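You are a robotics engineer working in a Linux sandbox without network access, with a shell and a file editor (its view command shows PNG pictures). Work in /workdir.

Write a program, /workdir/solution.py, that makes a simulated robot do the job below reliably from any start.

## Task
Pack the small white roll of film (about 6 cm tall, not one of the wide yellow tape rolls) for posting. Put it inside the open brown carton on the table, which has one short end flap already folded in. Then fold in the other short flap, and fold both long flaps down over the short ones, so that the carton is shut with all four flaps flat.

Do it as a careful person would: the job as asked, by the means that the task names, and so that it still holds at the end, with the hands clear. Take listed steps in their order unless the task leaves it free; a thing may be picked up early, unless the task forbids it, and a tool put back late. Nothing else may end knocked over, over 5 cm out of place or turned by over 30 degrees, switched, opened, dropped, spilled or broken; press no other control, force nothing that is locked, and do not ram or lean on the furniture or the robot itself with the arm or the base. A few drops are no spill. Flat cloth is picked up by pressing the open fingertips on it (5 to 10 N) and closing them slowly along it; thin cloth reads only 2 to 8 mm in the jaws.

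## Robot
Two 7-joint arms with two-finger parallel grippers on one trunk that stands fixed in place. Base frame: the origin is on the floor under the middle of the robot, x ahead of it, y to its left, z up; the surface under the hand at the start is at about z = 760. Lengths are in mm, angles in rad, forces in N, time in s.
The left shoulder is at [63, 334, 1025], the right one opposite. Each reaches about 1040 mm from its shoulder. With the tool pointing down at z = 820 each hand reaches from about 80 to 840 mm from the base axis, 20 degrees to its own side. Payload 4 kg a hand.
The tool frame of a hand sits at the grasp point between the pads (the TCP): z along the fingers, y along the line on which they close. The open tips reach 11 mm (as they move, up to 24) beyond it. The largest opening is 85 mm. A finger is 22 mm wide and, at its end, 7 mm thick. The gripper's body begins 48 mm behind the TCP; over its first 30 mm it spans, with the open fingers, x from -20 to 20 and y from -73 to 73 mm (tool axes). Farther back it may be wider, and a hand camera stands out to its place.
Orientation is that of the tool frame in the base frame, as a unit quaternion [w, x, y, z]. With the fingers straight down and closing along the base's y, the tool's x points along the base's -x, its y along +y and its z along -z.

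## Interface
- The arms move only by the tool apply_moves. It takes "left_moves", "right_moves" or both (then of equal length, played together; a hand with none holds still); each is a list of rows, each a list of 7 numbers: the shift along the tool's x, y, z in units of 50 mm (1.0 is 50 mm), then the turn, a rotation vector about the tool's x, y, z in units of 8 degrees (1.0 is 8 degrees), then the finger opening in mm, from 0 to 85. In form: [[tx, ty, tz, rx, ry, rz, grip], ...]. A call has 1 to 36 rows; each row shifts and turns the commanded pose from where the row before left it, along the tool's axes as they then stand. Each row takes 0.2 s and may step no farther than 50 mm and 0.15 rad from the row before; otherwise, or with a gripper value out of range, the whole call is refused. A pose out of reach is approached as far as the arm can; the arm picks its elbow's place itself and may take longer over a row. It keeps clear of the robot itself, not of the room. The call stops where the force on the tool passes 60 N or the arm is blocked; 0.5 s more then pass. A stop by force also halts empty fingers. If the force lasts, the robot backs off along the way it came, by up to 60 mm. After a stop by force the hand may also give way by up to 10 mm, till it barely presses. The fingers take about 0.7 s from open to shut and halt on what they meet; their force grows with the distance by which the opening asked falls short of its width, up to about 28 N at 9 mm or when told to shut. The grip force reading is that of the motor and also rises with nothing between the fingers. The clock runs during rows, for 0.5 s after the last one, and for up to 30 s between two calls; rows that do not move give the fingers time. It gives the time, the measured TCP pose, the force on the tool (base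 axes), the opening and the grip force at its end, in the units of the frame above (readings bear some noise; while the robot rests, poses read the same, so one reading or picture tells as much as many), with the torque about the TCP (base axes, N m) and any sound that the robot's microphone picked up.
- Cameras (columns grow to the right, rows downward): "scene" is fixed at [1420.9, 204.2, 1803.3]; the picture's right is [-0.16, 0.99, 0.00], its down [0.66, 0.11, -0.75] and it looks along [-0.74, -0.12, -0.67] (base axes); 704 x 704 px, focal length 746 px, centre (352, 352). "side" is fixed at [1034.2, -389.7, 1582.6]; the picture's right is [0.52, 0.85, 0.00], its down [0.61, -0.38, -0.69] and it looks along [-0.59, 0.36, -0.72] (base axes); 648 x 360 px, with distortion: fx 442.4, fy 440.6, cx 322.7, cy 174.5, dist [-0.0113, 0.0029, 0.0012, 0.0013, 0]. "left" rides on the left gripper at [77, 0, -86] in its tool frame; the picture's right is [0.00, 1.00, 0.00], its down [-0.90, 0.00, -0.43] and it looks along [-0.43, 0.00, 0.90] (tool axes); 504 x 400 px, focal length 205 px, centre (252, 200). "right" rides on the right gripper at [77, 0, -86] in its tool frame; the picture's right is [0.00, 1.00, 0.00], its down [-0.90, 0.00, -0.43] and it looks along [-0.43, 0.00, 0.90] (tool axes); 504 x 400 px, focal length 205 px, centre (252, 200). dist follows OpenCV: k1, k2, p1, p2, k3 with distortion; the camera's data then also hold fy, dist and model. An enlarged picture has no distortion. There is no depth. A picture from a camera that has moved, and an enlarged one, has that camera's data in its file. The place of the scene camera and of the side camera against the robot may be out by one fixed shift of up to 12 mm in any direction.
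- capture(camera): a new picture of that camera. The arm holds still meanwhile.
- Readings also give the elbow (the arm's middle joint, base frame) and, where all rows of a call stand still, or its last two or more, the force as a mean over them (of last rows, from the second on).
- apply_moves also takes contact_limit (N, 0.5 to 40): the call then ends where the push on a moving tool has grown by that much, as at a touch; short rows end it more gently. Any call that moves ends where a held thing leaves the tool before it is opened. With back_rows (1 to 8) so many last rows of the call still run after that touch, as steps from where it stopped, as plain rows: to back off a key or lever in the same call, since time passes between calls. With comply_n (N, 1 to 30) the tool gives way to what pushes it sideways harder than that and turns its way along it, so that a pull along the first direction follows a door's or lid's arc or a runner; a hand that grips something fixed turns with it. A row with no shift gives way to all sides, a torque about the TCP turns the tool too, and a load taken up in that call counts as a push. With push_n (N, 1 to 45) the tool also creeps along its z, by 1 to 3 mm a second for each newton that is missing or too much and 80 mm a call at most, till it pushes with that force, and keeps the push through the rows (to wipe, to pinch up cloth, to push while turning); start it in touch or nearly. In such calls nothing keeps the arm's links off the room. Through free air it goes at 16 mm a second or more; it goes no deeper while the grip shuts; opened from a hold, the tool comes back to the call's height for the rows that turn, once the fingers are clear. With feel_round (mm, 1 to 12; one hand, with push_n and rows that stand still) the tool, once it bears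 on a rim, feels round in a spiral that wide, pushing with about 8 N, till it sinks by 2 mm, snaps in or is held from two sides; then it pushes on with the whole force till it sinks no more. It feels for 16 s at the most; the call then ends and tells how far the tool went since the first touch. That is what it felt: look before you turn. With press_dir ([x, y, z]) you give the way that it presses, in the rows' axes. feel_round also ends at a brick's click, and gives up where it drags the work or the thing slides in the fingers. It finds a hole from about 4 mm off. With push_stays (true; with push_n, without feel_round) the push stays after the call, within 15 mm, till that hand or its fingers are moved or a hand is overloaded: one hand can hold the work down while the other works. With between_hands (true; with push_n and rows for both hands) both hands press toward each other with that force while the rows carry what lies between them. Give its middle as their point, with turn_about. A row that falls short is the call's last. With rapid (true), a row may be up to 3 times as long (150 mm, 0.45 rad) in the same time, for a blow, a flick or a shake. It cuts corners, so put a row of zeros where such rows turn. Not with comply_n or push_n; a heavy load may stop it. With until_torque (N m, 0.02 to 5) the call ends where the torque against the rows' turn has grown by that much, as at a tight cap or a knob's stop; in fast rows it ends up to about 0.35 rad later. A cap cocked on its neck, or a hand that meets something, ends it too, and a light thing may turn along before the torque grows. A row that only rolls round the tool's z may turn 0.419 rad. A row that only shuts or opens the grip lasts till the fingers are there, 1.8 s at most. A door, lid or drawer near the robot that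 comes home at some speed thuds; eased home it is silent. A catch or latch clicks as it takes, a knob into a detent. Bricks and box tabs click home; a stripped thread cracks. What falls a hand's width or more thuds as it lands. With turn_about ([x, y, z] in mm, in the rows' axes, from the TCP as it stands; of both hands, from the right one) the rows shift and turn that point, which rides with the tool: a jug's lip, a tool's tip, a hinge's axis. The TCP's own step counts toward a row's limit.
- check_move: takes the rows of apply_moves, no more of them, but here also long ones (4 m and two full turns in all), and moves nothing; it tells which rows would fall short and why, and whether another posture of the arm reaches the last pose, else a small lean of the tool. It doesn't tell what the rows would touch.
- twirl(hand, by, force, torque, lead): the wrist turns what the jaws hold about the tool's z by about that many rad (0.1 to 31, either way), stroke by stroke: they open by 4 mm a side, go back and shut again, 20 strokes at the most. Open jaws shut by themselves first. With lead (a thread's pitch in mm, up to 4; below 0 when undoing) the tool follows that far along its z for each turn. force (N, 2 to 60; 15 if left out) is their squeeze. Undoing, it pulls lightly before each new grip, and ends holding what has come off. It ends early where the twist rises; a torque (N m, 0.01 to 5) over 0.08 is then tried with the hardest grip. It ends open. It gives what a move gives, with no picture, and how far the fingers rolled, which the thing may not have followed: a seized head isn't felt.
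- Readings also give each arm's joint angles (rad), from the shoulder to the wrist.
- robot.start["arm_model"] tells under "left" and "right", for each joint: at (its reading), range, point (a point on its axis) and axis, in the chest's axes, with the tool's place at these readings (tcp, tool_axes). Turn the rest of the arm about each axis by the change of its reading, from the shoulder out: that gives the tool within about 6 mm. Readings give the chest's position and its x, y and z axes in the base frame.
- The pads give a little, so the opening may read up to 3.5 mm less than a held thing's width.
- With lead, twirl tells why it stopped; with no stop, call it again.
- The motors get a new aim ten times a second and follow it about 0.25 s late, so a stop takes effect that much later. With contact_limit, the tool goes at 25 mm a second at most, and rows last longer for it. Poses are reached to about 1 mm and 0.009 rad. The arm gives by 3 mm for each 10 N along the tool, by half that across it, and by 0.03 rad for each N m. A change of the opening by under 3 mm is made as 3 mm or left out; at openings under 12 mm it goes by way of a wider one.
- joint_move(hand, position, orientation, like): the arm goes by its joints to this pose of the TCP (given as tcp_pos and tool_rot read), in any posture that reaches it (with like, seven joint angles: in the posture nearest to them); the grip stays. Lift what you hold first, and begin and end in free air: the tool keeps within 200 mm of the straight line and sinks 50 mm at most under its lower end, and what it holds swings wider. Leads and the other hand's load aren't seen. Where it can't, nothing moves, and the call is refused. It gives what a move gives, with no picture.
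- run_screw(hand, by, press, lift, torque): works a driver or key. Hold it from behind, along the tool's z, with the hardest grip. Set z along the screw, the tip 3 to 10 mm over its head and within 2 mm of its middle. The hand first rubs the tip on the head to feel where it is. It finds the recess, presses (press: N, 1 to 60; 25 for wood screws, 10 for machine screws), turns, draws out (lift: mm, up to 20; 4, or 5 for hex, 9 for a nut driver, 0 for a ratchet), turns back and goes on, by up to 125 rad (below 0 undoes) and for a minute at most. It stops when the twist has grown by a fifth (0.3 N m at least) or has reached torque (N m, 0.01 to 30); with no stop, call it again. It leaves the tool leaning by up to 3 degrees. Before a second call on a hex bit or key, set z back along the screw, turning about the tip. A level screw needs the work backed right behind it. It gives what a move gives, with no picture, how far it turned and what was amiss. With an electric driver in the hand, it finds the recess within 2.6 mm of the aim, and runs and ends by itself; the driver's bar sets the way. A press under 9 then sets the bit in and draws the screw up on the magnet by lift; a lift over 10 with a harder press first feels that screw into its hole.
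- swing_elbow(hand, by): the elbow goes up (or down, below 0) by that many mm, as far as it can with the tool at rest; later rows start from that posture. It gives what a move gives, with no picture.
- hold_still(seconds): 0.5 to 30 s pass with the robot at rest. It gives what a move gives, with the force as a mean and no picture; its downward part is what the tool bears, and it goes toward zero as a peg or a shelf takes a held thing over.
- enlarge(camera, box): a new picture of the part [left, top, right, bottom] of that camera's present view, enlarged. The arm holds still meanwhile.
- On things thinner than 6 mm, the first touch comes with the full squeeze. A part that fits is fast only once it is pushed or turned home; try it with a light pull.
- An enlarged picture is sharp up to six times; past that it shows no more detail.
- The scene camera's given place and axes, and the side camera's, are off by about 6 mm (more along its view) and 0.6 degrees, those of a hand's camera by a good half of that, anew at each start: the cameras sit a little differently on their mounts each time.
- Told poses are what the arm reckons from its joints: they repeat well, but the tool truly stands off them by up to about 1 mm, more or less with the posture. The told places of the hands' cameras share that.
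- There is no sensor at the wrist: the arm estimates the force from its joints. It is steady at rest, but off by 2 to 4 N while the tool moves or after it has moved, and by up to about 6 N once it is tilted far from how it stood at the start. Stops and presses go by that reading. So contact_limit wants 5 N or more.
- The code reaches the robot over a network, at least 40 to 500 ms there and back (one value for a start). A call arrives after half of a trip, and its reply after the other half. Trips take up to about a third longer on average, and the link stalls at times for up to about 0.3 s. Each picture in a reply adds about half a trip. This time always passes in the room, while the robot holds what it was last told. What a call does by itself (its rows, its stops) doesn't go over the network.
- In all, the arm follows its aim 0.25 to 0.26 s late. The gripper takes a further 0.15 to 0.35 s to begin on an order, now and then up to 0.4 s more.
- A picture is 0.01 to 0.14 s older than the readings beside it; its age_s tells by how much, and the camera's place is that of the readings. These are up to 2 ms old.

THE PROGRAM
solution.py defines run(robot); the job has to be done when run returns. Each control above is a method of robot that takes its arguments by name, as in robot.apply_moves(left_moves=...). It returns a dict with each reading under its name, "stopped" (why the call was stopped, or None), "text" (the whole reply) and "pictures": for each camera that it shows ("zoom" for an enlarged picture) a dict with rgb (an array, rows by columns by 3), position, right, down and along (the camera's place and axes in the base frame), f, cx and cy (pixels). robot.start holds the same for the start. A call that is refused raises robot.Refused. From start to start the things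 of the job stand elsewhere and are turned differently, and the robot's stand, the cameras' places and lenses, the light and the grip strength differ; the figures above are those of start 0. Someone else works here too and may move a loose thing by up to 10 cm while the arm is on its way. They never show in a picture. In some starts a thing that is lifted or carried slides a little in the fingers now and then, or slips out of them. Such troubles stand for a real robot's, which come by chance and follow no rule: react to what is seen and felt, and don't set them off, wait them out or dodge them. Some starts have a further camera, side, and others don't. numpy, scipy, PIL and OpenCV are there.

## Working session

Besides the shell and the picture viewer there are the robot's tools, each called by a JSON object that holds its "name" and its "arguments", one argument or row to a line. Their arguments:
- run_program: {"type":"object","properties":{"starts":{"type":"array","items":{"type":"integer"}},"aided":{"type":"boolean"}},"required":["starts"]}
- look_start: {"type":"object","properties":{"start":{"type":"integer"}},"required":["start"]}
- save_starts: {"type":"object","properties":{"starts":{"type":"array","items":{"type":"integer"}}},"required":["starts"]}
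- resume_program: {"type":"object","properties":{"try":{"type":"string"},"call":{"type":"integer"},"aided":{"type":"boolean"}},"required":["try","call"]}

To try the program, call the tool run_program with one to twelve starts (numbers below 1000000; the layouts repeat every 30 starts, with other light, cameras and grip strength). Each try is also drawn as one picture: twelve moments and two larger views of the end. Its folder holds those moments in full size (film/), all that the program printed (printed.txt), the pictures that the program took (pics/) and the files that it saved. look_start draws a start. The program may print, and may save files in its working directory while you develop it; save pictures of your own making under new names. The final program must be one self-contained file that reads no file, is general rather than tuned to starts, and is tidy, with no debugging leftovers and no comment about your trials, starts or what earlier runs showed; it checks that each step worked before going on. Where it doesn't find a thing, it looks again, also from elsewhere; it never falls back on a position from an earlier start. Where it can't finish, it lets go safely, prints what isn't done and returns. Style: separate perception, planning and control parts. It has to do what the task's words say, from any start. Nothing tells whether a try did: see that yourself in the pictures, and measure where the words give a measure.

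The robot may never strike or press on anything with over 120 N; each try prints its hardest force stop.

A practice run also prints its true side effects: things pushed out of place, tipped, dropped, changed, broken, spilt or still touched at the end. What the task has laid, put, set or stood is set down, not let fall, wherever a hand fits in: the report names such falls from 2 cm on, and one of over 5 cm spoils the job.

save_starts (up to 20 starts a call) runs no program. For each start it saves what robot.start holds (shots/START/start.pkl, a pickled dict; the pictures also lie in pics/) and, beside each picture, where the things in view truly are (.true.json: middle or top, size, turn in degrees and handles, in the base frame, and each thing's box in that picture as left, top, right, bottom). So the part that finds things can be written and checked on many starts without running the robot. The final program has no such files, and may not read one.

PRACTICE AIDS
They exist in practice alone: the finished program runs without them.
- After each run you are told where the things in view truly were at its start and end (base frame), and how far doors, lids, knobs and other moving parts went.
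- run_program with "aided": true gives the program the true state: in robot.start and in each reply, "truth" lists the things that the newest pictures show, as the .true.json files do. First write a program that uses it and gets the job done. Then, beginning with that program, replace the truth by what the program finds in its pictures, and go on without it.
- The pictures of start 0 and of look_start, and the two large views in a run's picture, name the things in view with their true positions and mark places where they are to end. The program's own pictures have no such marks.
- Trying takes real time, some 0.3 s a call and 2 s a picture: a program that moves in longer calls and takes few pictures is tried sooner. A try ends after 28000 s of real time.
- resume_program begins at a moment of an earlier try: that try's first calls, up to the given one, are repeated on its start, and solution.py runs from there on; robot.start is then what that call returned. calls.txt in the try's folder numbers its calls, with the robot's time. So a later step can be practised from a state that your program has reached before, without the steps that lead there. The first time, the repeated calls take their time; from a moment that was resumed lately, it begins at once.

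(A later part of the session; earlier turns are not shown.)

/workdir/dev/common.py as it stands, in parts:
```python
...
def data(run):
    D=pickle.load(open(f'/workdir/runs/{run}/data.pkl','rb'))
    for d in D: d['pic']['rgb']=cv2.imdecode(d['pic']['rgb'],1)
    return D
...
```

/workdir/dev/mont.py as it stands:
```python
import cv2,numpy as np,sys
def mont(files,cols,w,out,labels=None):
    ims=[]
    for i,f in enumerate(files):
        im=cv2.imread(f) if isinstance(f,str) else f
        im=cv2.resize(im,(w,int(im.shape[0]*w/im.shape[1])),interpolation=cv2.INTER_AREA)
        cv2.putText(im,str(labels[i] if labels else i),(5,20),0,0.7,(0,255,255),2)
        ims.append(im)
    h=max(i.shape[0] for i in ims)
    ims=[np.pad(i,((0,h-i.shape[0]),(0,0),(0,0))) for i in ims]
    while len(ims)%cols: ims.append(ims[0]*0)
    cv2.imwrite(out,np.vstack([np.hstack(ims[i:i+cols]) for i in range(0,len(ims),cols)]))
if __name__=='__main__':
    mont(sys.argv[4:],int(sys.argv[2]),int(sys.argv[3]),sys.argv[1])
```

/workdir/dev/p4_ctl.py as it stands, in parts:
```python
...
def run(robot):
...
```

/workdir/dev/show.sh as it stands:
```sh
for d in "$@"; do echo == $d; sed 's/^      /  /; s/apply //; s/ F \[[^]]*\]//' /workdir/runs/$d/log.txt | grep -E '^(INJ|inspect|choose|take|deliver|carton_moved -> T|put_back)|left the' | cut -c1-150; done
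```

{"name": "run_program", "arguments": {
  "starts": [50,51,52,53,54,55,56,57,58,59,95,96],
  "aided": true
}}

```text
start 50: the program ran to its end; ended at 322 s after 152 calls; force stops 0; side effects: none; picture: runs/023_start50/film.png
truly, at the start (base frame, mm): white film roll middle [778.0, 215.0, 792.0], turned -90.0 degrees; mailer carton middle [490.0, -364.0, 796.0], turned 114.0 degrees; mailer carton left flap middle [554.0, -510.0, 893.0], turned to 7.0 degrees (shut -90.0, open 60.0); mailer carton front flap middle [608.0, -312.0, 897.0], turned to 6.0 degrees (shut -90.0, open 60.0); mailer carton back flap middle [374.0, -415.0, 898.0], turned to 4.0 degrees (shut -90.0, open 60.0); dispatch pad middle [470.0, -70.0, 764.0], turned -94.0 degrees; shipping label middle [605.0, -85.0, 761.0], its own corners [[564.0, -148.0, 761.0], [640.0, -152.0, 761.0], [646.0, -22.0, 761.0], [570.0, -18.0, 761.0]], 100% lying open; mat grip pack middle [563.0, 101.0, 776.0], turned -93.0 degrees; mat grip pack middle [559.0, 101.0, 768.0], turned -93.0 degrees; black divider board middle [572.0, 197.0, 835.0], turned -111.0 degrees; mailer carton right flap middle [453.0, -281.0, 832.0], turned to -90.0 degrees (shut -90.0, open 60.0); mat grip pack middle [561.0, 146.0, 776.0], turned -93.0 degrees; mat grip pack middle [569.0, 145.0, 768.0], turned -93.0 degrees; amber parcel tape middle [418.0, 129.0, 782.0], turned -90.0 degrees; black grip box middle [597.0, 167.0, 797.0], turned -93.0 degrees; orange crayon marker middle [659.0, 156.0, 774.0], turned 177.0 degrees
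truly, at the end (base frame, mm): white film roll middle [483.0, -434.0, 795.0], turned -103.0 degrees; mailer carton middle [490.0, -364.0, 796.0], turned 114.0 degrees; mailer carton left flap middle [527.0, -447.0, 832.0], turned to -90.0 degrees (shut -90.0, open 60.0); mailer carton front flap middle [546.0, -339.0, 837.0], turned to -90.0 degrees (shut -90.0, open 60.0); mailer carton back flap middle [434.0, -389.0, 837.0], turned to -90.0 degrees (shut -90.0, open 60.0)
truly, parts that move: mailer carton left flap turns from -90 (shut) to 60 (open) degrees: 7 at the start, -90 to 7 on the way, -90 at the end; mailer carton front flap turns from -90 (shut) to 60 (open) degrees: 6 at the start, -90 to 6.1 on the way, -90 at the end; mailer carton back flap turns from -90 (shut) to 60 (open) degrees: 4 at the start, -90 to 4 on the way, -90 at the end; mailer carton right flap turns from -90 (shut) to 60 (open) degrees: -90 at the start, -90 to -90 on the way, -90 at the end; stapler arm turns from 0 (shut) to 9 (open) degrees: -0 at the start, -0 to -0 on the way, -0 at the end
INJECT right 0.08 0.75 [482. -91. 953.]
The roll is packed and the carton is shut.

start 51: the program ran to its end; ended at 354 s after 152 calls; force stops 0; side effects: none; picture: runs/023_start51/film.png
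truly, at the start (base frame, mm): white film roll middle [828.0, 315.0, 792.0], turned -90.0 degrees; mailer carton middle [567.0, -462.0, 796.0], turned -20.0 degrees; mailer carton left flap middle [417.0, -408.0, 893.0], turned to 7.0 degrees (shut -90.0, open 60.0); mailer carton front flap middle [524.0, -583.0, 897.0], turned to 6.0 degrees (shut -90.0, open 60.0); mailer carton back flap middle [610.0, -343.0, 898.0], turned to 4.0 degrees (shut -90.0, open 60.0); black divider board middle [622.0, 297.0, 835.0], turned -111.0 degrees; yellow parcel tape middle [486.0, 334.0, 784.0], turned -90.0 degrees; white ballpoint pen middle [532.0, 391.0, 766.0], turned -93.0 degrees; mat grip pack middle [619.0, 335.0, 776.0], turned -93.0 degrees; white ballpoint pen middle [682.0, 373.0, 766.0], turned -91.0 degrees; black grip box middle [647.0, 267.0, 797.0], turned -93.0 degrees; amber parcel tape middle [468.0, 229.0, 782.0], turned -90.0 degrees; mat grip pack middle [611.0, 246.0, 776.0], turned -93.0 degrees; mat grip pack middle [619.0, 245.0, 768.0], turned -93.0 degrees; mailer carton right flap middle [653.0, -493.0, 832.0], turned to -90.0 degrees (shut -90.0, open 60.0); mat grip pack middle [613.0, 201.0, 776.0], turned -93.0 degrees
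truly, at the end (base frame, mm): white film roll middle [511.0, -449.0, 797.0], turned -154.0 degrees; mailer carton middle [567.0, -462.0, 796.0], turned -20.0 degrees; mailer carton left flap middle [482.0, -431.0, 832.0], turned to -90.0 degrees (shut -90.0, open 60.0); mailer carton front flap middle [546.0, -520.0, 837.0], turned to -90.0 degrees (shut -90.0, open 60.0); mailer carton back flap middle [588.0, -404.0, 837.0], turned to -90.0 degrees (shut -90.0, open 60.0)
truly, parts that move: mailer carton left flap turns from -90 (shut) to 60 (open) degrees: 7 at the start, -90 to 7 on the way, -90 at the end; mailer carton front flap turns from -90 (shut) to 60 (open) degrees: 6 at the start, -90 to 6.1 on the way, -90 at the end; mailer carton back flap turns from -90 (shut) to 60 (open) degrees: 4 at the start, -90 to 4 on the way, -90 at the end; mailer carton right flap turns from -90 (shut) to 60 (open) degrees: -90 at the start, -90 to -90 on the way, -90 at the end
INJECT right 0.34 0.75 [ 602. -239. 1057.]
The roll is packed and the carton is shut.

start 52: the program ran to its end; ended at 418 s after 179 calls; force stops 0; side effects: none; picture: runs/023_start52/film.png
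truly, at the start (base frame, mm): white film roll middle [805.0, 257.0, 792.0], turned -93.0 degrees; mailer carton middle [498.0, -329.0, 796.0], turned -70.0 degrees; mailer carton left flap middle [443.0, -179.0, 893.0], turned to 7.0 degrees (shut -90.0, open 60.0); mailer carton front flap middle [377.0, -373.0, 897.0], turned to 6.0 degrees (shut -90.0, open 60.0); mailer carton back flap middle [616.0, -286.0, 898.0], turned to 4.0 degrees (shut -90.0, open 60.0); dispatch pad middle [470.0, -20.0, 764.0], turned -94.0 degrees; shipping label middle [605.0, -35.0, 761.0], its own corners [[564.0, -98.0, 761.0], [640.0, -102.0, 761.0], [646.0, 28.0, 761.0], [570.0, 32.0, 761.0]], 100% lying open; mat grip pack middle [563.0, 151.0, 776.0], turned -93.0 degrees; mat grip pack middle [559.0, 151.0, 768.0], turned -93.0 degrees; black divider board middle [572.0, 247.0, 835.0], turned -112.0 degrees; mat grip pack middle [561.0, 196.0, 776.0], turned -93.0 degrees; mailer carton right flap middle [529.0, -415.0, 832.0], turned to -90.0 degrees (shut -90.0, open 60.0); mat grip pack middle [569.0, 195.0, 768.0], turned -93.0 degrees; amber parcel tape middle [418.0, 179.0, 782.0], turned -90.0 degrees; black grip box middle [597.0, 217.0, 797.0], turned -93.0 degrees; orange crayon marker middle [659.0, 206.0, 774.0], turned 177.0 degrees
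truly, at the end (base frame, mm): white film roll middle [451.0, -285.0, 795.0], turned 20.0 degrees; mailer carton middle [499.0, -336.0, 796.0], turned -70.0 degrees; mailer carton left flap middle [468.0, -250.0, 832.0], turned to -90.0 degrees (shut -90.0, open 60.0); mailer carton front flap middle [441.0, -357.0, 837.0], turned to -90.0 degrees (shut -90.0, open 60.0); mailer carton back flap middle [557.0, -315.0, 837.0], turned to -90.0 degrees (shut -90.0, open 60.0)
truly, parts that move: mailer carton left flap turns from -90 (shut) to 60 (open) degrees: 7 at the start, -90 to 7.4 on the way, -90 at the end; mailer carton front flap turns from -90 (shut) to 60 (open) degrees: 6 at the start, -90 to 6.1 on the way, -90 at the end; mailer carton back flap turns from -90 (shut) to 60 (open) degrees: 4 at the start, -90 to 4.1 on the way, -90 at the end; mailer carton right flap turns from -90 (shut) to 60 (open) degrees: -90 at the start, -90 to -90 on the way, -90 at the end
INJECT right 0.29 0.75 [ 476.  -88. 1042.]
The roll is packed and the carton is shut.

start 53: the program ran to its end; ended at 341 s after 152 calls; force stops 0; side effects: none; picture: runs/023_start53/film.png
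truly, at the start (base frame, mm): white film roll middle [828.0, 315.0, 792.0], turned -90.0 degrees; mailer carton middle [718.0, -447.0, 796.0], turned -37.0 degrees; mailer carton left flap middle [591.0, -351.0, 893.0], turned to 7.0 degrees (shut -90.0, open 60.0); mailer carton front flap middle [641.0, -550.0, 897.0], turned to 6.0 degrees (shut -90.0, open 60.0); mailer carton back flap middle [794.0, -346.0, 898.0], turned to 4.0 degrees (shut -90.0, open 60.0); yellow parcel tape middle [486.0, 334.0, 784.0], turned -90.0 degrees; black divider board middle [622.0, 297.0, 835.0], turned -111.0 degrees; white ballpoint pen middle [532.0, 391.0, 766.0], turned -93.0 degrees; amber parcel tape middle [468.0, 229.0, 782.0], turned -90.0 degrees; mat grip pack middle [619.0, 335.0, 776.0], turned -93.0 degrees; mat grip pack middle [616.0, 335.0, 768.0], turned -93.0 degrees
truly, at the end (base frame, mm): white film roll middle [672.0, -411.0, 797.0], turned -135.0 degrees; mailer carton middle [718.0, -447.0, 796.0], turned -37.0 degrees; mailer carton left flap middle [646.0, -392.0, 832.0], turned to -90.0 degrees (shut -90.0, open 60.0); mailer carton front flap middle [681.0, -496.0, 837.0], turned to -90.0 degrees (shut -90.0, open 60.0); mailer carton back flap middle [755.0, -398.0, 837.0], turned to -90.0 degrees (shut -90.0, open 60.0)
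truly, parts that move: mailer carton left flap turns from -90 (shut) to 60 (open) degrees: 7 at the start, -90 to 7 on the way, -90 at the end; mailer carton front flap turns from -90 (shut) to 60 (open) degrees: 6 at the start, -90 to 6.1 on the way, -90 at the end; mailer carton back flap turns from -90 (shut) to 60 (open) degrees: 4 at the start, -90 to 4 on the way, -90 at the end; mailer carton right flap turns from -90 (shut) to 60 (open) degrees: -90 at the start, -90 to -90 on the way, -90 at the end; stapler arm turns from 0 (shut) to 9 (open) degrees: -0 at the start, -0 to -0 on the way, -0 at the end; parcel scale tare button slides from 0 (shut) to 2 (open) mm: -0 at the start, -0 to -0 on the way, -0 at the end
INJECT right 0.34 0.75 [ 645. -215. 1058.]
The roll is packed and the carton is shut.

start 54: the program ran to its end; ended at 305 s after 144 calls; force stops 0; side effects: film roll on the floor; picture: runs/023_start54/film.png
truly, at the start (base frame, mm): white film roll middle [878.0, 265.0, 792.0], turned -90.0 degrees; mailer carton middle [677.0, -464.0, 796.0], turned 11.0 degrees; mailer carton left flap middle [521.0, -496.0, 893.0], turned to 7.0 degrees (shut -90.0, open 60.0); mailer carton front flap middle [702.0, -590.0, 897.0], turned to 6.0 degrees (shut -90.0, open 60.0); mailer carton back flap middle [652.0, -340.0, 898.0], turned to 4.0 degrees (shut -90.0, open 60.0); yellow parcel tape middle [536.0, 284.0, 784.0], turned -90.0 degrees; white ballpoint pen middle [583.0, 341.0, 766.0], turned -93.0 degrees; amber parcel tape middle [518.0, 179.0, 782.0], turned -90.0 degrees; black divider board middle [672.0, 247.0, 835.0], turned -112.0 degrees; mat grip pack middle [670.0, 284.0, 776.0], turned -93.0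 degrees
truly, at the end (base frame, mm): white film roll middle [451.0, -57.0, 29.0], turned 22.0 degrees; mailer carton middle [677.0, -464.0, 796.0], turned 11.0 degrees; mailer carton left flap middle [521.0, -496.0, 893.0], turned to 7.0 degrees (shut -90.0, open 60.0); mailer carton front flap middle [702.0, -590.0, 897.0], turned to 6.0 degrees (shut -90.0, open 60.0); mailer carton back flap middle [652.0, -340.0, 898.0], turned to 4.0 degrees (shut -90.0, open 60.0)
truly, parts that move: mailer carton left flap turns from -90 (shut) to 60 (open) degrees: 7 at the start, 7 to 7 on the way, 7 at the end; mailer carton front flap turns from -90 (shut) to 60 (open) degrees: 6 at the start, 6 to 6 on the way, 6 at the end; mailer carton back flap turns from -90 (shut) to 60 (open) degrees: 4 at the start, 4 to 4 on the way, 4 at the end; mailer carton right flap turns from -90 (shut) to 60 (open) degrees: -90 at the start, -90 to -90 on the way, -90 at the end
INJECT right 0.15 0.75 [ 575.  -97. 1057.]
Stopped: the roll of film was not found. Not done: put the roll into the carton; fold the second short flap; fold the first long flap; fold the second long flap.

start 55: the program ran to its end; ended at 263 s after 120 calls; force stops 0; side effects: box divider was pushed out of place; picture: runs/023_start55/film.png
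truly, at the start (base frame, mm): white film roll middle [778.0, 315.0, 792.0], turned -90.0 degrees; mailer carton middle [650.0, -279.0, 796.0], turned -65.0 degrees; mailer carton left flap middle [584.0, -134.0, 893.0], turned to 7.0 degrees (shut -90.0, open 60.0); mailer carton front flap middle [533.0, -333.0, 897.0], turned to 6.0 degrees (shut -90.0, open 60.0); mailer carton back flap middle [765.0, -227.0, 898.0], turned to 4.0 degrees (shut -90.0, open 60.0); mailer carton right flap middle [688.0, -362.0, 832.0], turned to -90.0 degrees (shut -90.0, open 60.0); dispatch pad middle [470.0, 30.0, 764.0], turned -94.0 degrees; shipping label middle [605.0, 15.0, 761.0], its own corners [[564.0, -48.0, 761.0], [640.0, -52.0, 761.0], [646.0, 78.0, 761.0], [570.0, 82.0, 761.0]], 100% lying open; amber parcel tape middle [418.0, 229.0, 782.0], turned -90.0 degrees; mat grip pack middle [563.0, 201.0, 776.0], turned -93.0 degrees; black divider board middle [572.0, 297.0, 835.0], turned -112.0 degrees
truly, at the end (base frame, mm): white film roll middle [642.0, 215.0, 802.0], turned -100.0 degrees; mailer carton middle [650.0, -279.0, 796.0], turned -65.0 degrees; mailer carton left flap middle [584.0, -134.0, 893.0], turned to 7.0 degrees (shut -90.0, open 60.0); mailer carton front flap middle [533.0, -333.0, 897.0], turned to 6.0 degrees (shut -90.0, open 60.0); mailer carton back flap middle [765.0, -227.0, 898.0], turned to 4.0 degrees (shut -90.0, open 60.0)
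truly, parts that move: mailer carton left flap turns from -90 (shut) to 60 (open) degrees: 7 at the start, 7 to 7 on the way, 7 at the end; mailer carton front flap turns from -90 (shut) to 60 (open) degrees: 6 at the start, 6 to 6 on the way, 6 at the end; mailer carton back flap turns from -90 (shut) to 60 (open) degrees: 4 at the start, 4 to 4 on the way, 4 at the end; mailer carton right flap turns from -90 (shut) to 60 (open) degrees: -90 at the start, -90 to -90 on the way, -90 at the end; stapler arm turns from 0 (shut) to 9 (open) degrees: -0 at the start, -0 to -0 on the way, -0 at the end; parcel scale tare button slides from 0 (shut) to 2 (open) mm: -0 at the start, -0 to -0 on the way, -0 at the end
INJECT left 0.37 0.75 [666. 209. 917.]
Stopped: the roll of film was not found. Not done: put the roll into the carton; fold the second short flap; fold the first long flap; fold the second long flap.

start 56: the program ran to its end; ended at 354 s after 129 calls; force stops 0; side effects: none; picture: runs/023_start56/film.png
truly, at the start (base frame, mm): white film roll middle [828.0, 265.0, 792.0], turned -90.0 degrees; mailer carton middle [575.0, -351.0, 796.0], turned 172.0 degrees; mailer carton left flap middle [733.0, -374.0, 893.0], turned to 7.0 degrees (shut -90.0, open 60.0); mailer carton front flap middle [593.0, -224.0, 897.0], turned to 6.0 degrees (shut -90.0, open 60.0); mailer carton back flap middle [557.0, -476.0, 898.0], turned to 4.0 degrees (shut -90.0, open 60.0); mailer carton right flap middle [485.0, -338.0, 832.0], turned to -90.0 degrees (shut -90.0, open 60.0); dispatch pad middle [520.0, -20.0, 764.0], turned -94.0 degrees; amber parcel tape middle [468.0, 179.0, 782.0], turned -90.0 degrees; black divider board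 middle [622.0, 247.0, 835.0], turned -111.0 degrees; mat grip pack middle [613.0, 151.0, 776.0], turned -93.0 degrees
truly, at the end (base frame, mm): white film roll middle [599.0, -382.0, 797.0], turned -143.0 degrees; mailer carton middle [575.0, -351.0, 796.0], turned 172.0 degrees; mailer carton left flap middle [665.0, -364.0, 832.0], turned to -90.0 degrees (shut -90.0, open 60.0); mailer carton front flap middle [584.0, -290.0, 837.0], turned to -90.0 degrees (shut -90.0, open 60.0); mailer carton back flap middle [566.0, -412.0, 837.0], turned to -90.0 degrees (shut -90.0, open 60.0)
truly, parts that move: mailer carton left flap turns from -90 (shut) to 60 (open) degrees: 7 at the start, -90 to 7 on the way, -90 at the end; mailer carton front flap turns from -90 (shut) to 60 (open) degrees: 6 at the start, -90 to 6.1 on the way, -90 at the end; mailer carton back flap turns from -90 (shut) to 60 (open) degrees: 4 at the start, -90 to 4 on the way, -90 at the end; mailer carton right flap turns from -90 (shut) to 60 (open) degrees: -90 at the start, -90 to -90 on the way, -90 at the end; stapler arm turns from 0 (shut) to 9 (open) degrees: -0 at the start, -0 to -0 on the way, -0 at the end; parcel scale tare button slides from 0 (shut) to 2 (open) mm: -0 at the start, -0 to -0 on the way, -0 at the end
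INJECT left 0.84 0.75 [570.  20. 918.]
The roll is packed and the carton is shut.

start 57: the program ran to its end; ended at 557 s after 235 calls; force stops 0; side effects: none; picture: runs/023_start57/film.png
truly, at the start (base frame, mm): white film roll middle [848.0, 246.0, 792.0], turned -179.0 degrees; mailer carton middle [587.0, -461.0, 796.0], turned 138.0 degrees; mailer carton left flap middle [706.0, -567.0, 893.0], turned to 7.0 degrees (shut -90.0, open 60.0); mailer carton front flap middle [672.0, -365.0, 897.0], turned to 6.0 degrees (shut -90.0, open 60.0); mailer carton back flap middle [503.0, -555.0, 898.0], turned to 4.0 degrees (shut -90.0, open 60.0); white ballpoint pen middle [533.0, 341.0, 766.0], turned -93.0 degrees; black divider board middle [622.0, 247.0, 835.0], turned -112.0 degrees; yellow parcel tape middle [486.0, 284.0, 784.0], turned -90.0 degrees; mat grip pack middle [620.0, 284.0, 776.0], turned -93.0 degrees; white ballpoint pen middle [683.0, 322.0, 766.0], turned -91.0 degrees; mat grip pack middle [621.0, 240.0, 776.0], turned -93.0 degrees; mailer carton right flap middle [519.0, -400.0, 832.0], turned to -90.0 degrees (shut -90.0, open 60.0); black grip box middle [647.0, 217.0, 797.0], turned -93.0 degrees; amber parcel tape middle [468.0, 179.0, 782.0], turned -90.0 degrees; mat grip pack middle [611.0, 196.0, 776.0], turned -93.0 degrees; mat grip pack middle [619.0, 195.0, 768.0], turned -93.0 degrees
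truly, at the end (base frame, mm): white film roll middle [622.0, -499.0, 795.0], turned -37.0 degrees; mailer carton middle [587.0, -461.0, 796.0], turned 138.0 degrees; mailer carton left flap middle [655.0, -522.0, 832.0], turned to -90.0 degrees (shut -90.0, open 60.0); mailer carton front flap middle [628.0, -415.0, 837.0], turned to -90.0 degrees (shut -90.0, open 60.0); mailer carton back flap middle [546.0, -507.0, 837.0], turned to -90.0 degrees (shut -90.0, open 60.0)
truly, parts that move: mailer carton left flap turns from -90 (shut) to 60 (open) degrees: 7 at the start, -90 to 7 on the way, -90 at the end; mailer carton front flap turns from -90 (shut) to 60 (open) degrees: 6 at the start, -90 to 6.1 on the way, -90 at the end; mailer carton back flap turns from -90 (shut) to 60 (open) degrees: 4 at the start, -90 to 4 on the way, -90 at the end; mailer carton right flap turns from -90 (shut) to 60 (open) degrees: -90 at the start, -90 to -90 on the way, -90 at the end; stapler arm turns from 0 (shut) to 9 (open) degrees: -0 at the start, -0 to -0 on the way, -0 at the end; parcel scale tare button slides from 0 (shut) to 2 (open) mm: -0 at the start, -0 to -0 on the way, -0 at the end
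INJECT left 0.4 0.75 [764.  85. 916.]
The roll was not gripped where it had been seen; looking for it again.
The roll was not gripped where it had been seen; looking for it again.
The roll was not gripped where it had been seen; looking for it again.
The roll is packed and the carton is shut.

start 58: the program ran to its end; ended at 369 s after 154 calls; force stops 0; side effects: none; picture: runs/023_start58/film.png
truly, at the start (base frame, mm): white film roll middle [778.0, 315.0, 792.0], turned -90.0 degrees; mailer carton middle [635.0, -366.0, 796.0], turned -128.0 degrees; mailer carton left flap middle [733.0, -241.0, 893.0], turned to 7.0 degrees (shut -90.0, open 60.0); mailer carton front flap middle [534.0, -287.0, 897.0], turned to 6.0 degrees (shut -90.0, open 60.0); mailer carton back flap middle [734.0, -444.0, 898.0], turned to 4.0 degrees (shut -90.0, open 60.0); dispatch pad middle [470.0, 30.0, 764.0], turned -94.0 degrees; shipping label middle [605.0, 15.0, 761.0], its own corners [[564.0, -48.0, 761.0], [640.0, -52.0, 761.0], [646.0, 78.0, 761.0], [570.0, 82.0, 761.0]], 100% lying open; mat grip pack middle [563.0, 201.0, 776.0], turned -93.0 degrees; mailer carton right flap middle [579.0, -438.0, 832.0], turned to -90.0 degrees (shut -90.0, open 60.0); black divider board middle [572.0, 297.0, 835.0], turned -112.0 degrees; mat grip pack middle [561.0, 246.0, 776.0], turned -93.0 degrees; amber parcel tape middle [418.0, 229.0, 782.0], turned -90.0 degrees; mat grip pack middle [569.0, 245.0, 768.0], turned -93.0 degrees; black grip box middle [597.0, 267.0, 797.0], turned -93.0 degrees; orange crayon marker middle [659.0, 256.0, 774.0], turned 177.0 degrees; mat grip pack middle [571.0, 290.0, 776.0], turned -93.0 degrees
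truly, at the end (base frame, mm): white film roll middle [666.0, -286.0, 794.0], turned -130.0 degrees; mailer carton middle [635.0, -366.0, 796.0], turned -128.0 degrees; mailer carton left flap middle [691.0, -294.0, 832.0], turned to -90.0 degrees (shut -90.0, open 60.0); mailer carton front flap middle [587.0, -328.0, 837.0], turned to -90.0 degrees (shut -90.0, open 60.0); mailer carton back flap middle [684.0, -404.0, 837.0], turned to -90.0 degrees (shut -90.0, open 60.0)
truly, parts that move: mailer carton left flap turns from -90 (shut) to 60 (open) degrees: 7 at the start, -90 to 7 on the way, -90 at the end; mailer carton front flap turns from -90 (shut) to 60 (open) degrees: 6 at the start, -90 to 6.1 on the way, -90 at the end; mailer carton back flap turns from -90 (shut) to 60 (open) degrees: 4 at the start, -90 to 4 on the way, -90 at the end; mailer carton right flap turns from -90 (shut) to 60 (open) degrees: -90 at the start, -90 to -90 on the way, -90 at the end; stapler arm turns from 0 (shut) to 9 (open) degrees: -0 at the start, -0 to -0 on the way, -0 at the end; parcel scale tare button slides from 0 (shut) to 2 (open) mm: -0 at the start, -0 to -0 on the way, -0 at the end
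INJECT left 0.64 0.75 [601.  59. 917.]
The roll is packed and the carton is shut.

start 59: the program ran to its end; ended at 307 s after 128 calls; force stops 0; side effects: none; picture: runs/023_start59/film.png
truly, at the start (base frame, mm): white film roll middle [728.0, 365.0, 792.0], turned -90.0 degrees; mailer carton middle [516.0, -258.0, 796.0], turned -170.0 degrees; mailer carton left flap middle [673.0, -229.0, 893.0], turned to 7.0 degrees (shut -90.0, open 60.0); mailer carton front flap middle [493.0, -132.0, 897.0], turned to 6.0 degrees (shut -90.0, open 60.0); mailer carton back flap middle [539.0, -382.0, 898.0], turned to 4.0 degrees (shut -90.0, open 60.0); mailer carton right flap middle [426.0, -275.0, 832.0], turned to -90.0 degrees (shut -90.0, open 60.0); dispatch pad middle [420.0, 80.0, 764.0], turned -94.0 degrees; shipping label middle [555.0, 65.0, 761.0], its own corners [[514.0, 2.0, 761.0], [590.0, -2.0, 761.0], [596.0, 128.0, 761.0], [520.0, 132.0, 761.0]], 100% lying open
truly, at the end (base frame, mm): white film roll middle [585.0, -202.0, 797.0], turned -95.0 degrees; mailer carton middle [516.0, -258.0, 796.0], turned -170.0 degrees; mailer carton left flap middle [606.0, -242.0, 832.0], turned to -90.0 degrees (shut -90.0, open 60.0); mailer carton front flap middle [505.0, -198.0, 837.0], turned to -90.0 degrees (shut -90.0, open 60.0); mailer carton back flap middle [527.0, -319.0, 837.0], turned to -90.0 degrees (shut -90.0, open 60.0)
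truly, parts that move: mailer carton left flap turns from -90 (shut) to 60 (open) degrees: 7 at the start, -90 to 7 on the way, -90 at the end; mailer carton front flap turns from -90 (shut) to 60 (open) degrees: 6 at the start, -90 to 6.1 on the way, -90 at the end; mailer carton back flap turns from -90 (shut) to 60 (open) degrees: 4 at the start, -90 to 4 on the way, -90 at the end; mailer carton right flap turns from -90 (shut) to 60 (open) degrees: -90 at the start, -90 to -90 on the way, -90 at the end; stapler arm turns from 0 (shut) to 9 (open) degrees: -0 at the start, -0 to -0 on the way, -0 at the end; parcel scale tare button slides from 0 (shut) to 2 (open) mm: -0 at the start, -0 to -0 on the way, -0 at the end
INJECT left 0.65 0.75 [627. 116. 917.]
The roll is packed and the carton is shut.

start 95: the program ran to its end; ended at 533 s after 236 calls; force stops 0; side effects: staple box tipped; staple box was pushed out of place; picture: runs/023_start95/film.png
truly, at the start (base frame, mm): white film roll middle [828.0, 265.0, 792.0], turned -90.0 degrees; mailer carton middle [586.0, -319.0, 796.0], turned 72.0 degrees; mailer carton left flap middle [536.0, -471.0, 893.0], turned to 7.0 degrees (shut -90.0, open 60.0); mailer carton front flap middle [708.0, -359.0, 897.0], turned to 6.0 degrees (shut -90.0, open 60.0); mailer carton back flap middle [466.0, -280.0, 898.0], turned to 4.0 degrees (shut -90.0, open 60.0); dispatch pad middle [520.0, -20.0, 764.0], turned -94.0 degrees; amber parcel tape middle [468.0, 179.0, 782.0], turned -90.0 degrees; mailer carton right flap middle [614.0, -233.0, 832.0], turned to -90.0 degrees (shut -90.0, open 60.0); black divider board middle [622.0, 247.0, 835.0], turned -112.0 degrees; mat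 grip pack middle [613.0, 151.0, 776.0], turned -93.0 degrees
truly, at the end (base frame, mm): white film roll middle [562.0, -371.0, 795.0], turned -140.0 degrees; mailer carton middle [586.0, -319.0, 796.0], turned 72.0 degrees; mailer carton left flap middle [558.0, -406.0, 832.0], turned to -90.0 degrees (shut -90.0, open 60.0); mailer carton front flap middle [645.0, -338.0, 837.0], turned to -90.0 degrees (shut -90.0, open 60.0); mailer carton back flap middle [528.0, -300.0, 837.0], turned to -90.0 degrees (shut -90.0, open 60.0)
truly, parts that move: mailer carton left flap turns from -90 (shut) to 60 (open) degrees: 7 at the start, -90 to 7 on the way, -90 at the end; mailer carton front flap turns from -90 (shut) to 60 (open) degrees: 6 at the start, -90 to 6.1 on the way, -90 at the end; mailer carton back flap turns from -90 (shut) to 60 (open) degrees: 4 at the start, -90 to 4 on the way, -90 at the end; mailer carton right flap turns from -90 (shut) to 60 (open) degrees: -90 at the start, -90 to -90 on the way, -90 at the end; stapler arm turns from 0 (shut) to 9 (open) degrees: -0 at the start, -0 to -0 on the way, -0 at the end
INJECT left 0.13 0.75 [788. 226. 917.]
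The roll is packed and the carton is shut.

start 96: the program ran to its end; ended at 160 s after 75 calls; force stops 0; side effects: film roll is still touched; picture: runs/023_start96/film.png
truly, at the start (base frame, mm): white film roll middle [828.0, 215.0, 792.0], turned -90.0 degrees; mailer carton middle [575.0, -354.0, 796.0], turned 165.0 degrees; mailer carton left flap middle [729.0, -396.0, 893.0], turned to 7.0 degrees (shut -90.0, open 60.0); mailer carton front flap middle [609.0, -230.0, 897.0], turned to 6.0 degrees (shut -90.0, open 60.0); mailer carton back flap middle [542.0, -476.0, 898.0], turned to 4.0 degrees (shut -90.0, open 60.0); mailer carton right flap middle [487.0, -330.0, 832.0], turned to -90.0 degrees (shut -90.0, open 60.0); dispatch pad middle [520.0, -70.0, 764.0], turned -94.0 degrees; amber parcel tape middle [468.0, 129.0, 782.0], turned -90.0 degrees
truly, at the end (base frame, mm): white film roll middle [848.0, 11.0, 1067.0], turned 146.0 degrees; mailer carton middle [575.0, -354.0, 796.0], turned 165.0 degrees; mailer carton left flap middle [729.0, -396.0, 893.0], turned to 7.0 degrees (shut -90.0, open 60.0); mailer carton front flap middle [609.0, -230.0, 897.0], turned to 6.0 degrees (shut -90.0, open 60.0); mailer carton back flap middle [542.0, -476.0, 898.0], turned to 4.0 degrees (shut -90.0, open 60.0); used dark mailer middle [899.0, -19.0, 765.0], its own corners [[736.0, -124.0, 762.0], [1062.0, -154.0, 760.0], [1045.0, 81.0, 768.0], [753.0, 147.0, 761.0]], 100% lying open; clear film offcut middle [983.0, 85.0, 775.0], its own corners [[880.0, 122.0, 779.0], [902.0, 36.0, 772.0], [1063.0, 32.0, 775.0], [1090.0, 153.0, 762.0]], 100% lying open; orange crayon marker middle [708.0, 156.0, 774.0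], turned 177.0 degrees; gel corner pad middle [974.0, 142.0, 762.0], its own corners [[890.0, 145.0, 762.0], [894.0, 116.0, 762.0], [1058.0, 136.0, 762.0], [1054.0, 165.0, 762.0]], 100% lying open; gel corner pad middle [980.0, 153.0, 764.0], its own corners [[897.0, 159.0, 762.0], [899.0, 130.0, 764.0], [1064.0, 140.0, 764.0], [1062.0, 169.0, 763.0]], 100% lying open; gel corner pad middle [979.0, 165.0, 765.0], its own corners [[896.0, 166.0, 763.0], [900.0, 136.0, 767.0], [1062.0, 158.0, 766.0], [1059.0, 187.0, 762.0]], 100% lying open; used grey mailer middle [946.0, 188.0, 761.0], its own corners [[1130.0, 95.0, 760.0], [1122.0, 272.0, 760.0], [752.0, 284.0, 760.0], [752.0, 100.0, 760.0]], 100% lying open; black divider board middle [622.0, 197.0, 835.0], turned -111.0 degrees; gel corner pad middle [988.0, 178.0, 765.0], its own corners [[906.0, 183.0, 762.0], [908.0, 154.0, 767.0], [1071.0, 171.0, 767.0], [1068.0, 200.0, 762.0]], 100% lying open; shipping label middle [655.0, -85.0, 761.0], its own corners [[614.0, -148.0, 761.0], [690.0, -152.0, 761.0], [696.0, -22.0, 761.0], [620.0, -18.0, 761.0]], 100% lying open; small white box middle [777.0, 243.0, 774.0], turned -94.0 degrees
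truly, parts that move: mailer carton left flap turns from -90 (shut) to 60 (open) degrees: 7 at the start, 7 to 7 on the way, 7 at the end; mailer carton front flap turns from -90 (shut) to 60 (open) degrees: 6 at the start, 6 to 6 on the way, 6 at the end; mailer carton back flap turns from -90 (shut) to 60 (open) degrees: 4 at the start, 4 to 4 on the way, 4 at the end; mailer carton right flap turns from -90 (shut) to 60 (open) degrees: -90 at the start, -90 to -90 on the way, -90 at the end
INJECT left 0.2 0.75 [764. 159. 916.]
Stopped: the hand was blocked while it carried the roll. Not done: put the roll into the carton; fold the second short flap; fold the first long flap; fold the second long flap.
The hands could not be taken clear: the hand was blocked while it carried the roll.
```

```bash
cd /workdir/dev && sh show.sh 023_start96 023_start95 023_start57 023_start55 023_start52 | cut -c1-120 | grep -v "inspect -> \[0.00"; echo; sed 's/^      /  /; s/apply //' ../runs/023_start96/log.txt | tail -24 | cut -c1-260
```

```text
== 023_start96
inspect -> [0.77, Roll[825.9 213.1 791. ]S] (4.0s)
choose_grasp -> [left, Pose[826. 213. 807.]lean24, [520. -65. 760.]] (0.9s)
take -> Roll[825.6 213.8 792. ]S (0.8s)
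INJECT left 0.19987882604445859 0.75 [764. 159. 916.]
deliver -> False (0.0s)
inspect -> [0.70, Roll[854.   12.  789.2]L51] (4.7s)
choose_grasp -> [right, Pose[854.  12. 793.]lean35, None] (0.5s)
take -> Roll[856.1  13.7 789.7]L49 (0.5s)
== 023_start95
inspect -> [0.80, Roll[830.7 264.2 795.4]S] (4.1s)
choose_grasp -> [left, Pose[831. 264. 807.]lean24, [510. -20. 760.]] (0.6s)
take -> Roll[830.5 264.3 792. ]S (0.8s)
INJECT left 0.1348642528814187 0.75 [788. 226. 917.]
deliver -> False (0.0s)
inspect -> [0.45, Roll[783.6 235.5 793.8]L170] (3.5s)
inspect -> [0.46, Roll[783.2 235.  793.1]L169] (3.0s)
inspect -> [0.49, Roll[783.5 235.5 793.1]L168] (2.9s)
inspect -> [0.26, Roll[460.8 -41.5 791.5]L85] (3.5s)
inspect -> [0.35, Roll[577.4  -7.1 797.4]L85] (2.7s)
inspect -> [0.16, Roll[354.7 141.9 782.2]L122] (1.9s)
inspect -> [0.36, Roll[565.8 -14.  784.3]L86] (2.7s)
inspect -> [0.45, Roll[783.2 235.3 794.1]L168] (2.4s)
choose_grasp -> [left, Pose[783. 235. 793.]lean16, [510. -20. 760.]] (0.9s)
take -> Roll[782.7 235.4 789.7]L169 (0.4s)
deliver -> True (0.0s)
inspect -> [0.70, Roll[501.5 -22.  787.1]L142] (5.2s)
choose_grasp -> [right, Pose[501. -22. 793.]lean0, None] (0.2s)
take -> Roll[501.9 -25.1 789.7]L142 (0.5s)
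deliver -> True (0.3s)
inspect -> [0.71, Roll[ 553.9 -367.7  787.5]L130] (1.5s)
== 023_start57
inspect -> [0.76, Roll[847.5 244.  794.6]S] (4.3s)
choose_grasp -> [left, Pose[847. 244. 807.]lean24, [ 640. -150.  760.]] (0.7s)
take -> Roll[847.  244.1 792. ]S (0.7s)
INJECT left 0.4039700865773076 0.75 [764.  85. 916.]
deliver -> False (0.0s)
inspect -> [0.62, Roll[735.4  74.2 788.7]L-5] (5.0s)
choose_grasp -> [right, Pose[735.  74. 793.]lean24, None] (1.7s)
take -> None (0.5s)
inspect -> [0.60, Roll[735.6  74.  789.6]L-6] (5.6s)
choose_grasp -> [left, Pose[736.  74. 793.]lean16, [ 605. -115.  760.]] (1.7s)
take -> None (0.4s)
inspect -> [0.29, Roll[725.6  64.8 802.3]L158] (2.8s)
inspect -> [0.63, Roll[735.4  73.6 789.2]L-7] (3.4s)
choose_grasp -> [left, Pose[735.  74. 793.]lean56, [ 645. -150.  760.]] (1.5s)
take -> None (0.5s)
inspect -> [0.36, Roll[734.   64.7 800.9]L171] (5.0s)
inspect -> [0.61, Roll[734.9  73.4 790. ]L-7] (2.7s)
choose_grasp -> [left, Pose[735.  73. 793.]lean24, [ 645. -150.  760.]] (1.6s)
take -> Roll[734.1  72.9 789.7]L-5 (0.4s)
deliver -> True (0.0s)
inspect -> [0.59, Roll[ 633.2 -141.9  783.7]L49] (5.3s)
choose_grasp -> [right, Pose[ 633. -142.  793.]lean24, None] (1.3s)
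take -> Roll[ 631.2 -138.7  789.7]L50 (0.5s)
deliver -> True (0.4s)
inspect -> [0.71, Roll[ 617.9 -499.6  793.4]L53] (1.6s)
== 023_start55
inspect -> [0.81, Roll[777.8 319.3 790. ]S] (3.9s)
choose_grasp -> [left, Pose[778. 319. 807.]lean16, [475.  25. 760.]] (0.6s)
take -> Roll[777.8 319.4 792. ]S (0.6s)
INJECT left 0.37098810483409617 0.75 [666. 209. 917.]
deliver -> False (0.0s)
inspect -> [0.41, Roll[635.7 218.8 793.3]L-2] (5.8s)
inspect -> [0.41, Roll[634.5 219.8 800.5]L2] (2.1s)
inspect -> [0.33, Roll[ 938.3 -257.1  801.1]L98] (2.2s)
inspect -> [0.24, Roll[1148.3 -277.3  796.1]L93] (1.8s)
inspect -> [0.23, Roll[943.5 174.1 787.8]L134] (2.6s)
inspect -> [0.30, Roll[428.1 336.5 781.6]L53] (1.8s)
inspect -> [0.39, Roll[635.  219.7 801.4]L1] (1.6s)
== 023_start52
inspect -> [0.83, Roll[803.8 255.6 792.8]S] (3.8s)
choose_grasp -> [left, Pose[804. 256. 807.]lean16, [470. -15. 760.]] (1.0s)
take -> Roll[803.9 256.  792. ]S (0.6s)
deliver -> True (0.0s)
inspect -> [0.71, Roll[473.8 -12.7 801.7]S] (6.1s)
choose_grasp -> [right, Pose[474. -13. 807.]lean0, None] (0.3s)
take -> Roll[474.3 -12.9 792. ]S (0.6s)
INJECT right 0.28845120802489466 0.75 [ 476.  -88. 1042.]
deliver -> False (0.3s)
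inspect -> [0.51, Roll[ 496.4 -134.6  792.1]L19] (4.5s)
choose_grasp -> [right, Pose[ 496. -135.  793.]lean56, [ 775. -205.  760.]] (1.9s)
take -> Roll[ 493.5 -132.2  789.7]L20 (0.3s)
deliver -> True (0.0s)
inspect -> [0.54, Roll[ 769.3 -193.8  789. ]L50] (4.8s)
choose_grasp -> [right, Pose[ 769. -194.  793.]lean16, None] (0.4s)
take -> Roll[ 765.6 -193.4  789.7]L50 (0.4s)
deliver -> True (0.3s)
inspect -> [0.82, Roll[ 455.2 -282.9  798.6]L110] (1.3s)

  56 pic right 21 ([856.0, 14.0, 789.0], 90, 139.0)
track_roll -> Roll[856.1  13.7 787.1]L49 (0.2s)
  57 136.1 right [855.9, 13.9, 848.0] w 85.0 0.1 F [0.9, 1.6, 1.5] ([856.0, 14.0, 789.0], 90)  
  58 139.1 right [856.5, 13.1, 791.9] w 85.0 0.1 F [1.7, -0.2, 0.8] ([856.0, 14.0, 789.0], 90)  
  59 140.8 right [856.3, 13.0, 792.0] w 56.9 42.6 F [1.4, -0.3, 0.8] ([857.0, 13.0, 789.0], 90)  
take -> Roll[856.1  13.7 789.7]L49 (0.5s)
carrying_height -> 1057.00 (0.1s)
  60 144.5 right [854.0, 13.5, 1026.6] w 56.9 41.5 F [0.7, 1.2, -1.7] ([855.0, 14.0, 1024.0], 90)  
  61 145.6 right [854.2, 13.2, 1026.2] w 56.9 41.8 F [0.6, 1.4, -1.5] ([855.0, 13.0, 1023.0], 90)  
  62 146.7 right [854.1, 12.7, 1032.9] w 56.9 42.3 F [0.9, 1.5, -1.8] ([855.0, 13.0, 1030.0], 90)  
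  63 147.8 right [852.3, 12.0, 1040.4] w 56.9 41.6 F [0.2, 1.2, -2.3] ([853.0, 12.0, 1038.0], 90)  
  64 148.9 right [852.3, 11.9, 1040.6] w 56.9 41.6 F [-0.1, 1.1, -2.1] ([853.0, 12.0, 1038.0], 90)  
  65 149.9 right [851.0, 12.1, 1043.1] w 56.9 42.1 F [-0.2, 1.1, -2.0] ([852.0, 12.0, 1040.0], 90)  
  66 150.6 right [851.0, 12.1, 1044.7] w 56.9 41.5 F [-0.3, 1.1, -2.0] ([852.0, 12.0, 1042.0], 91)  
  67 151.8 right [851.1, 12.1, 1044.3] w 56.9 42.4 F [-0.4, 1.3, -1.8] ([852.0, 12.0, 1042.0], 91)  
carrying_height -> 1080.00 (0.0s)
  68 152.8 right [849.9, 11.0, 1053.0] w 56.9 41.8 F [0.0, 1.3, -0.9] ([851.0, 11.0, 1050.0], 91)  
  69 153.9 right [849.9, 10.9, 1053.3] w 56.9 42.2 F [0.1, 1.2, -0.6] ([851.0, 11.0, 1050.0], 91)  
  70 154.9 right [849.0, 10.4, 1059.0] w 56.9 41.8 F [0.2, 1.6, -0.2] ([850.0, 11.0, 1056.0], 91)  
  71 156.0 right [847.5, 10.3, 1065.4] w 56.9 41.8 F [0.2, 1.3, -0.1] ([848.0, 10.0, 1063.0], 91)  
  72 157.1 right [847.6, 10.3, 1065.1] w 56.9 42.0 F [0.3, 1.2, 0.0] ([848.0, 10.0, 1062.0], 91)  
  73 158.1 right [847.0, 11.0, 1068.0] w 56.9 42.0 F [0.9, 0.8, -0.1] ([848.0, 11.0, 1065.0], 91)  
  74 158.8 right [846.7, 10.7, 1069.4] w 56.9 41.5 F [0.7, 1.0, -0.4] ([847.0, 11.0, 1067.0], 91)  
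  75 160.0 right [846.7, 10.7, 1069.8] w 56.9 42.2 F [0.7, 0.8, 0.0] ([848.0, 11.0, 1067.0], 91)  
```

```bash
cd /workdir/dev && grep -H "left the tool" ../runs/0{09,1,2}*/log.txt | sed 's#../runs/##; s#/log.txt: *# #; s/apply //; s/ w .*F \[[^]]*\]//; s/stopped in //; s/(left hand).*//; s/(right hand).*//' | cut -c1-130; sed 's/^      /  /; s/apply //; s/ F \[[^]]*\]//' ../runs/023_start57/log.txt | awk '/INJECT/{f=1} f' | grep -A14 "^choose" | grep -v joint | head -48 | cut -c1-150
python - <<'EOF'
from common import *
ims=[];lab=[]
for run,tag,sel in(('023_start57','take',[3,4,5,6,7,8]),('023_start55','inspect',[0,2,3])):
    D=[d for d in data(run) if d['tag']==tag]
    for k in sel: ims.append(D[k]['pic']['rgb'][...,::-1].copy());lab.append(f"{run[-2:]}:{D[k]['n']}")
mont(ims,3,440,'a.png',lab)
EOF
```

```text
010_start11 57 121.5 right [590.7, -324.8, 1046.4] ([601.0, -293.0, 800.0], 0) row 9 
010_start11 82 158.4 right [603.4, -293.8, 901.8] ([607.0, -296.0, 791.0], 0) row 5 
010_start11 107 198.9 right [607.1, -298.3, 895.8] ([584.0, -300.0, 791.0], 0) row 5 
010_start7 30 79.0 left [878.4, 215.0, 904.6] ([882.0, 211.0, 792.0], 0) row 5 
011_start69 57 147.3 right [475.5, 22.6, 896.4] ([477.0, 23.0, 799.0], 0) row 5 
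011_start7 56 131.9 right [576.6, -61.4, 895.9] ([572.0, -64.0, 799.0], 0) row 5 
011_start73 56 130.7 right [532.3, 0.5, 927.8] ([529.0, -2.0, 791.0], 0) row 6 
011_start73 84 186.9 right [531.0, 2.7, 915.8] ([528.0, 0.0, 791.0], 0) row 6 
011_start76 56 118.9 right [534.5, -27.9, 927.8] ([538.0, -27.0, 791.0], 0) row 6 
011_start76 81 155.9 right [534.3, -24.1, 892.7] ([537.0, -25.0, 791.0], 0) row 4 
012_start79 58 129.8 right [520.6, 80.2, 957.7] ([508.0, 90.0, 799.0], 0) row 8 
012_start81 31 77.0 left [823.0, 307.9, 917.4] ([827.0, 329.0, 792.0], 0) row 1 
012_start81 87 191.6 right [641.9, -125.7, 943.7] ([641.0, -127.0, 791.0], 0) row 7 
012_start81 112 235.8 right [641.5, -127.7, 995.9] ([643.0, -127.0, 793.0], 0) row 10 
012_start81 137 277.9 right [641.7, -126.8, 922.1] ([629.0, -151.0, 791.0], 0) row 6 
013_start92 57 121.5 right [684.4, -72.0, 891.4] ([682.0, -59.0, 791.0], 0) row 5 
013_start92 82 160.5 right [679.6, -61.0, 923.7] ([685.0, -47.0, 791.0], 0) row 6 
014_start70 31 81.6 left [827.4, 217.7, 887.8] ([830.0, 220.0, 792.0], 0) row 5 
014_start70 87 194.8 right [514.1, -56.8, 931.9] ([505.0, -50.0, 799.0], 0) row 6 
015_start79 31 80.5 left [827.7, 367.7, 912.1] ([828.0, 372.0, 792.0], 0) row 6 
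015_start82 91 224.1 right [652.5, -95.3, 877.8] ([654.0, -94.0, 789.0], 90) row 5 
015_start82 116 273.8 right [653.5, -92.5, 908.0] ([655.0, -34.0, 789.0], 90) row 6 
015_start82 141 324.0 right [659.3, -26.6, 902.5] ([663.0, -22.0, 789.0], 90) row 6 
016_start41 55 119.7 right [654.8, -143.6, 903.1] ([655.0, -150.0, 791.0], 0) row 5 
016_start43 68 154.9 right [467.1, -29.0, 1033.7] ([474.0, -24.0, 792.0], 0) row 12 
016_start43 92 201.8 right [468.6, -29.6, 1057.0] ([467.0, -29.0, 793.0], 1) row 13 
020_start114 31 87.2 left [701.9, -165.7, 917.5] ([714.0, -129.0, 791.0], 0) row 22 
020_start114 55 129.9 right [712.5, -126.2, 929.6] ([712.0, -127.0, 791.0], 0) row 6 
020_start123 31 85.1 left [603.9, -26.3, 915.6] ([617.0, 8.0, 792.0], 0) row 23 
choose_grasp -> [right, Pose[735.  74. 793.]lean24, None] (1.7s)
  49 125.2 left [531.4, 16.4, 1080.0] w 84.8 0.1 ([736.0, 75.0, 789.0], 90)  
  52 136.1 right [735.2, 74.6, 962.9] w 85.3 0.1 ([736.0, 75.0, 789.0], 90)  
  53 137.3 right [734.8, 74.6, 963.0] w 85.3 0.0 ([736.0, 75.0, 789.0], 90)  
  54 pic right 20 ([736.0, 75.0, 789.0], 90, 83.0)
track_roll -> Roll[730.5  69.2 777. ]L-2 (0.2s)
  55 139.1 right [730.9, 68.6, 857.2] w 85.3 0.1 ([736.0, 75.0, 789.0], 90)  
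  56 pic right 21 ([736.0, 75.0, 789.0], 90, 83.0)
track_roll -> Roll[732.3  67.6 758.2]L-3 (0.3s)
  57 140.4 right [731.9, 68.1, 848.9] w 85.3 0.0 ([736.0, 75.0, 789.0], 90)  
  58 141.8 right [732.4, 68.2, 841.2] w 85.3 0.3 ([736.0, 75.0, 789.0], 90) stopped in row 4 (right hand): the force on the tool changed by as muc 
  59 143.7 right [732.9, 67.7, 840.0] w 85.3 0.8 ([736.0, 75.0, 789.0], 90) stopped in row 6 (right hand): the force on the tool changed by as muc 
take -> None (0.5s)
--
choose_grasp -> [left, Pose[736.  74. 793.]lean16, [ 605. -115.  760.]] (1.7s)
  74 185.5 left [736.2, 73.3, 962.3] w 84.8 0.1 ([736.0, 75.0, 789.0], 90)  
  75 187.5 left [735.5, 72.7, 961.1] w 84.8 0.1 ([736.0, 75.0, 789.0], 90)  
  76 pic left 25 ([736.0, 75.0, 789.0], 90, 83.0)
track_roll -> Roll[734.7  65.8 792.6]L-8 (0.1s)
  77 189.3 left [734.4, 65.4, 858.3] w 84.8 0.0 ([736.0, 75.0, 789.0], 90)  
  78 pic left 26 ([736.0, 75.0, 789.0], 90, 83.0)
track_roll -> Roll[735.   66.3 794.7]L-8 (0.2s)
  79 190.6 left [735.7, 66.7, 851.4] w 85.3 0.6 ([736.0, 75.0, 789.0], 90)  
  80 191.8 left [735.8, 66.0, 850.6] w 84.8 0.1 ([736.0, 75.0, 789.0], 90) stopped in row 3 (left hand): the force on the tool changed by as much 
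  81 196.2 left [734.7, 66.5, 821.8] w 84.8 0.2 ([736.0, 75.0, 789.0], 90) stopped in row 19 (left hand): the force on the tool changed by as muc 
  82 197.8 left [734.8, 66.6, 821.7] w 84.8 0.8 ([736.0, 75.0, 789.0], 90) stopped in row 5 (left hand): the force on the tool changed by as much 
take -> None (0.4s)
--
choose_grasp -> [left, Pose[735.  74. 793.]lean56, [ 645. -150.  760.]] (1.5s)
  105 261.2 left [735.8, 73.3, 962.8] w 84.8 0.0 ([736.0, 75.0, 789.0], 90)  
  106 263.2 left [735.7, 73.0, 961.8] w 84.8 0.1 ([736.0, 75.0, 789.0], 90)  
  107 pic left 34 ([736.0, 75.0, 789.0], 90, 83.0)
track_roll -> Roll[733.3  74.5 786.7]L-6 (0.2s)
  108 265.0 left [734.1, 74.4, 858.5] w 84.8 0.0 ([736.0, 75.0, 789.0], 90)  
  109 pic left 35 ([736.0, 75.0, 789.0], 90, 83.0)
track_roll -> Roll[733.9  74.4 788. ]L-5 (0.2s)
  110 266.6 left [732.9, 73.6, 847.4] w 84.8 0.0 ([736.0, 75.0, 789.0], 90)  
  111 268.4 left [734.8, 74.8, 830.2] w 84.8 0.1 ([736.0, 75.0, 789.0], 90) stopped in row 6 (left hand): the force on the tool changed by as much 
  112 270.1 left [734.2, 74.4, 828.9] w 84.8 0.0 ([736.0, 75.0, 789.0], 90) stopped in row 5 (left hand): the force on the tool changed by as much 
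take -> None (0.5s)
  113 271.4 left [734.2, 74.4, 829.4] w 84.8 0.2 ([736.0, 75.0, 789.0], 90)  
--
choose_grasp -> [left, Pose[735.  73. 793.]lean24, [ 645. -150.  760.]] (1.6s)
  135 339.7 left [735.7, 73.6, 963.4] w 84.8 0.2 ([736.0, 75.0, 789.0], 90)  
  136 341.7 left [735.2, 72.2, 962.4] w 84.8 0.1 ([736.0, 75.0, 789.0], 90)  
  137 pic left 43 ([736.0, 75.0, 789.0], 90, 83.0)
track_roll -> Roll[734.1  72.3 789.4]L-4 (0.2s)
  138 343.4 left [734.7, 72.9, 858.5] w 84.8 0.1 ([736.0, 75.0, 789.0], 90)  
```

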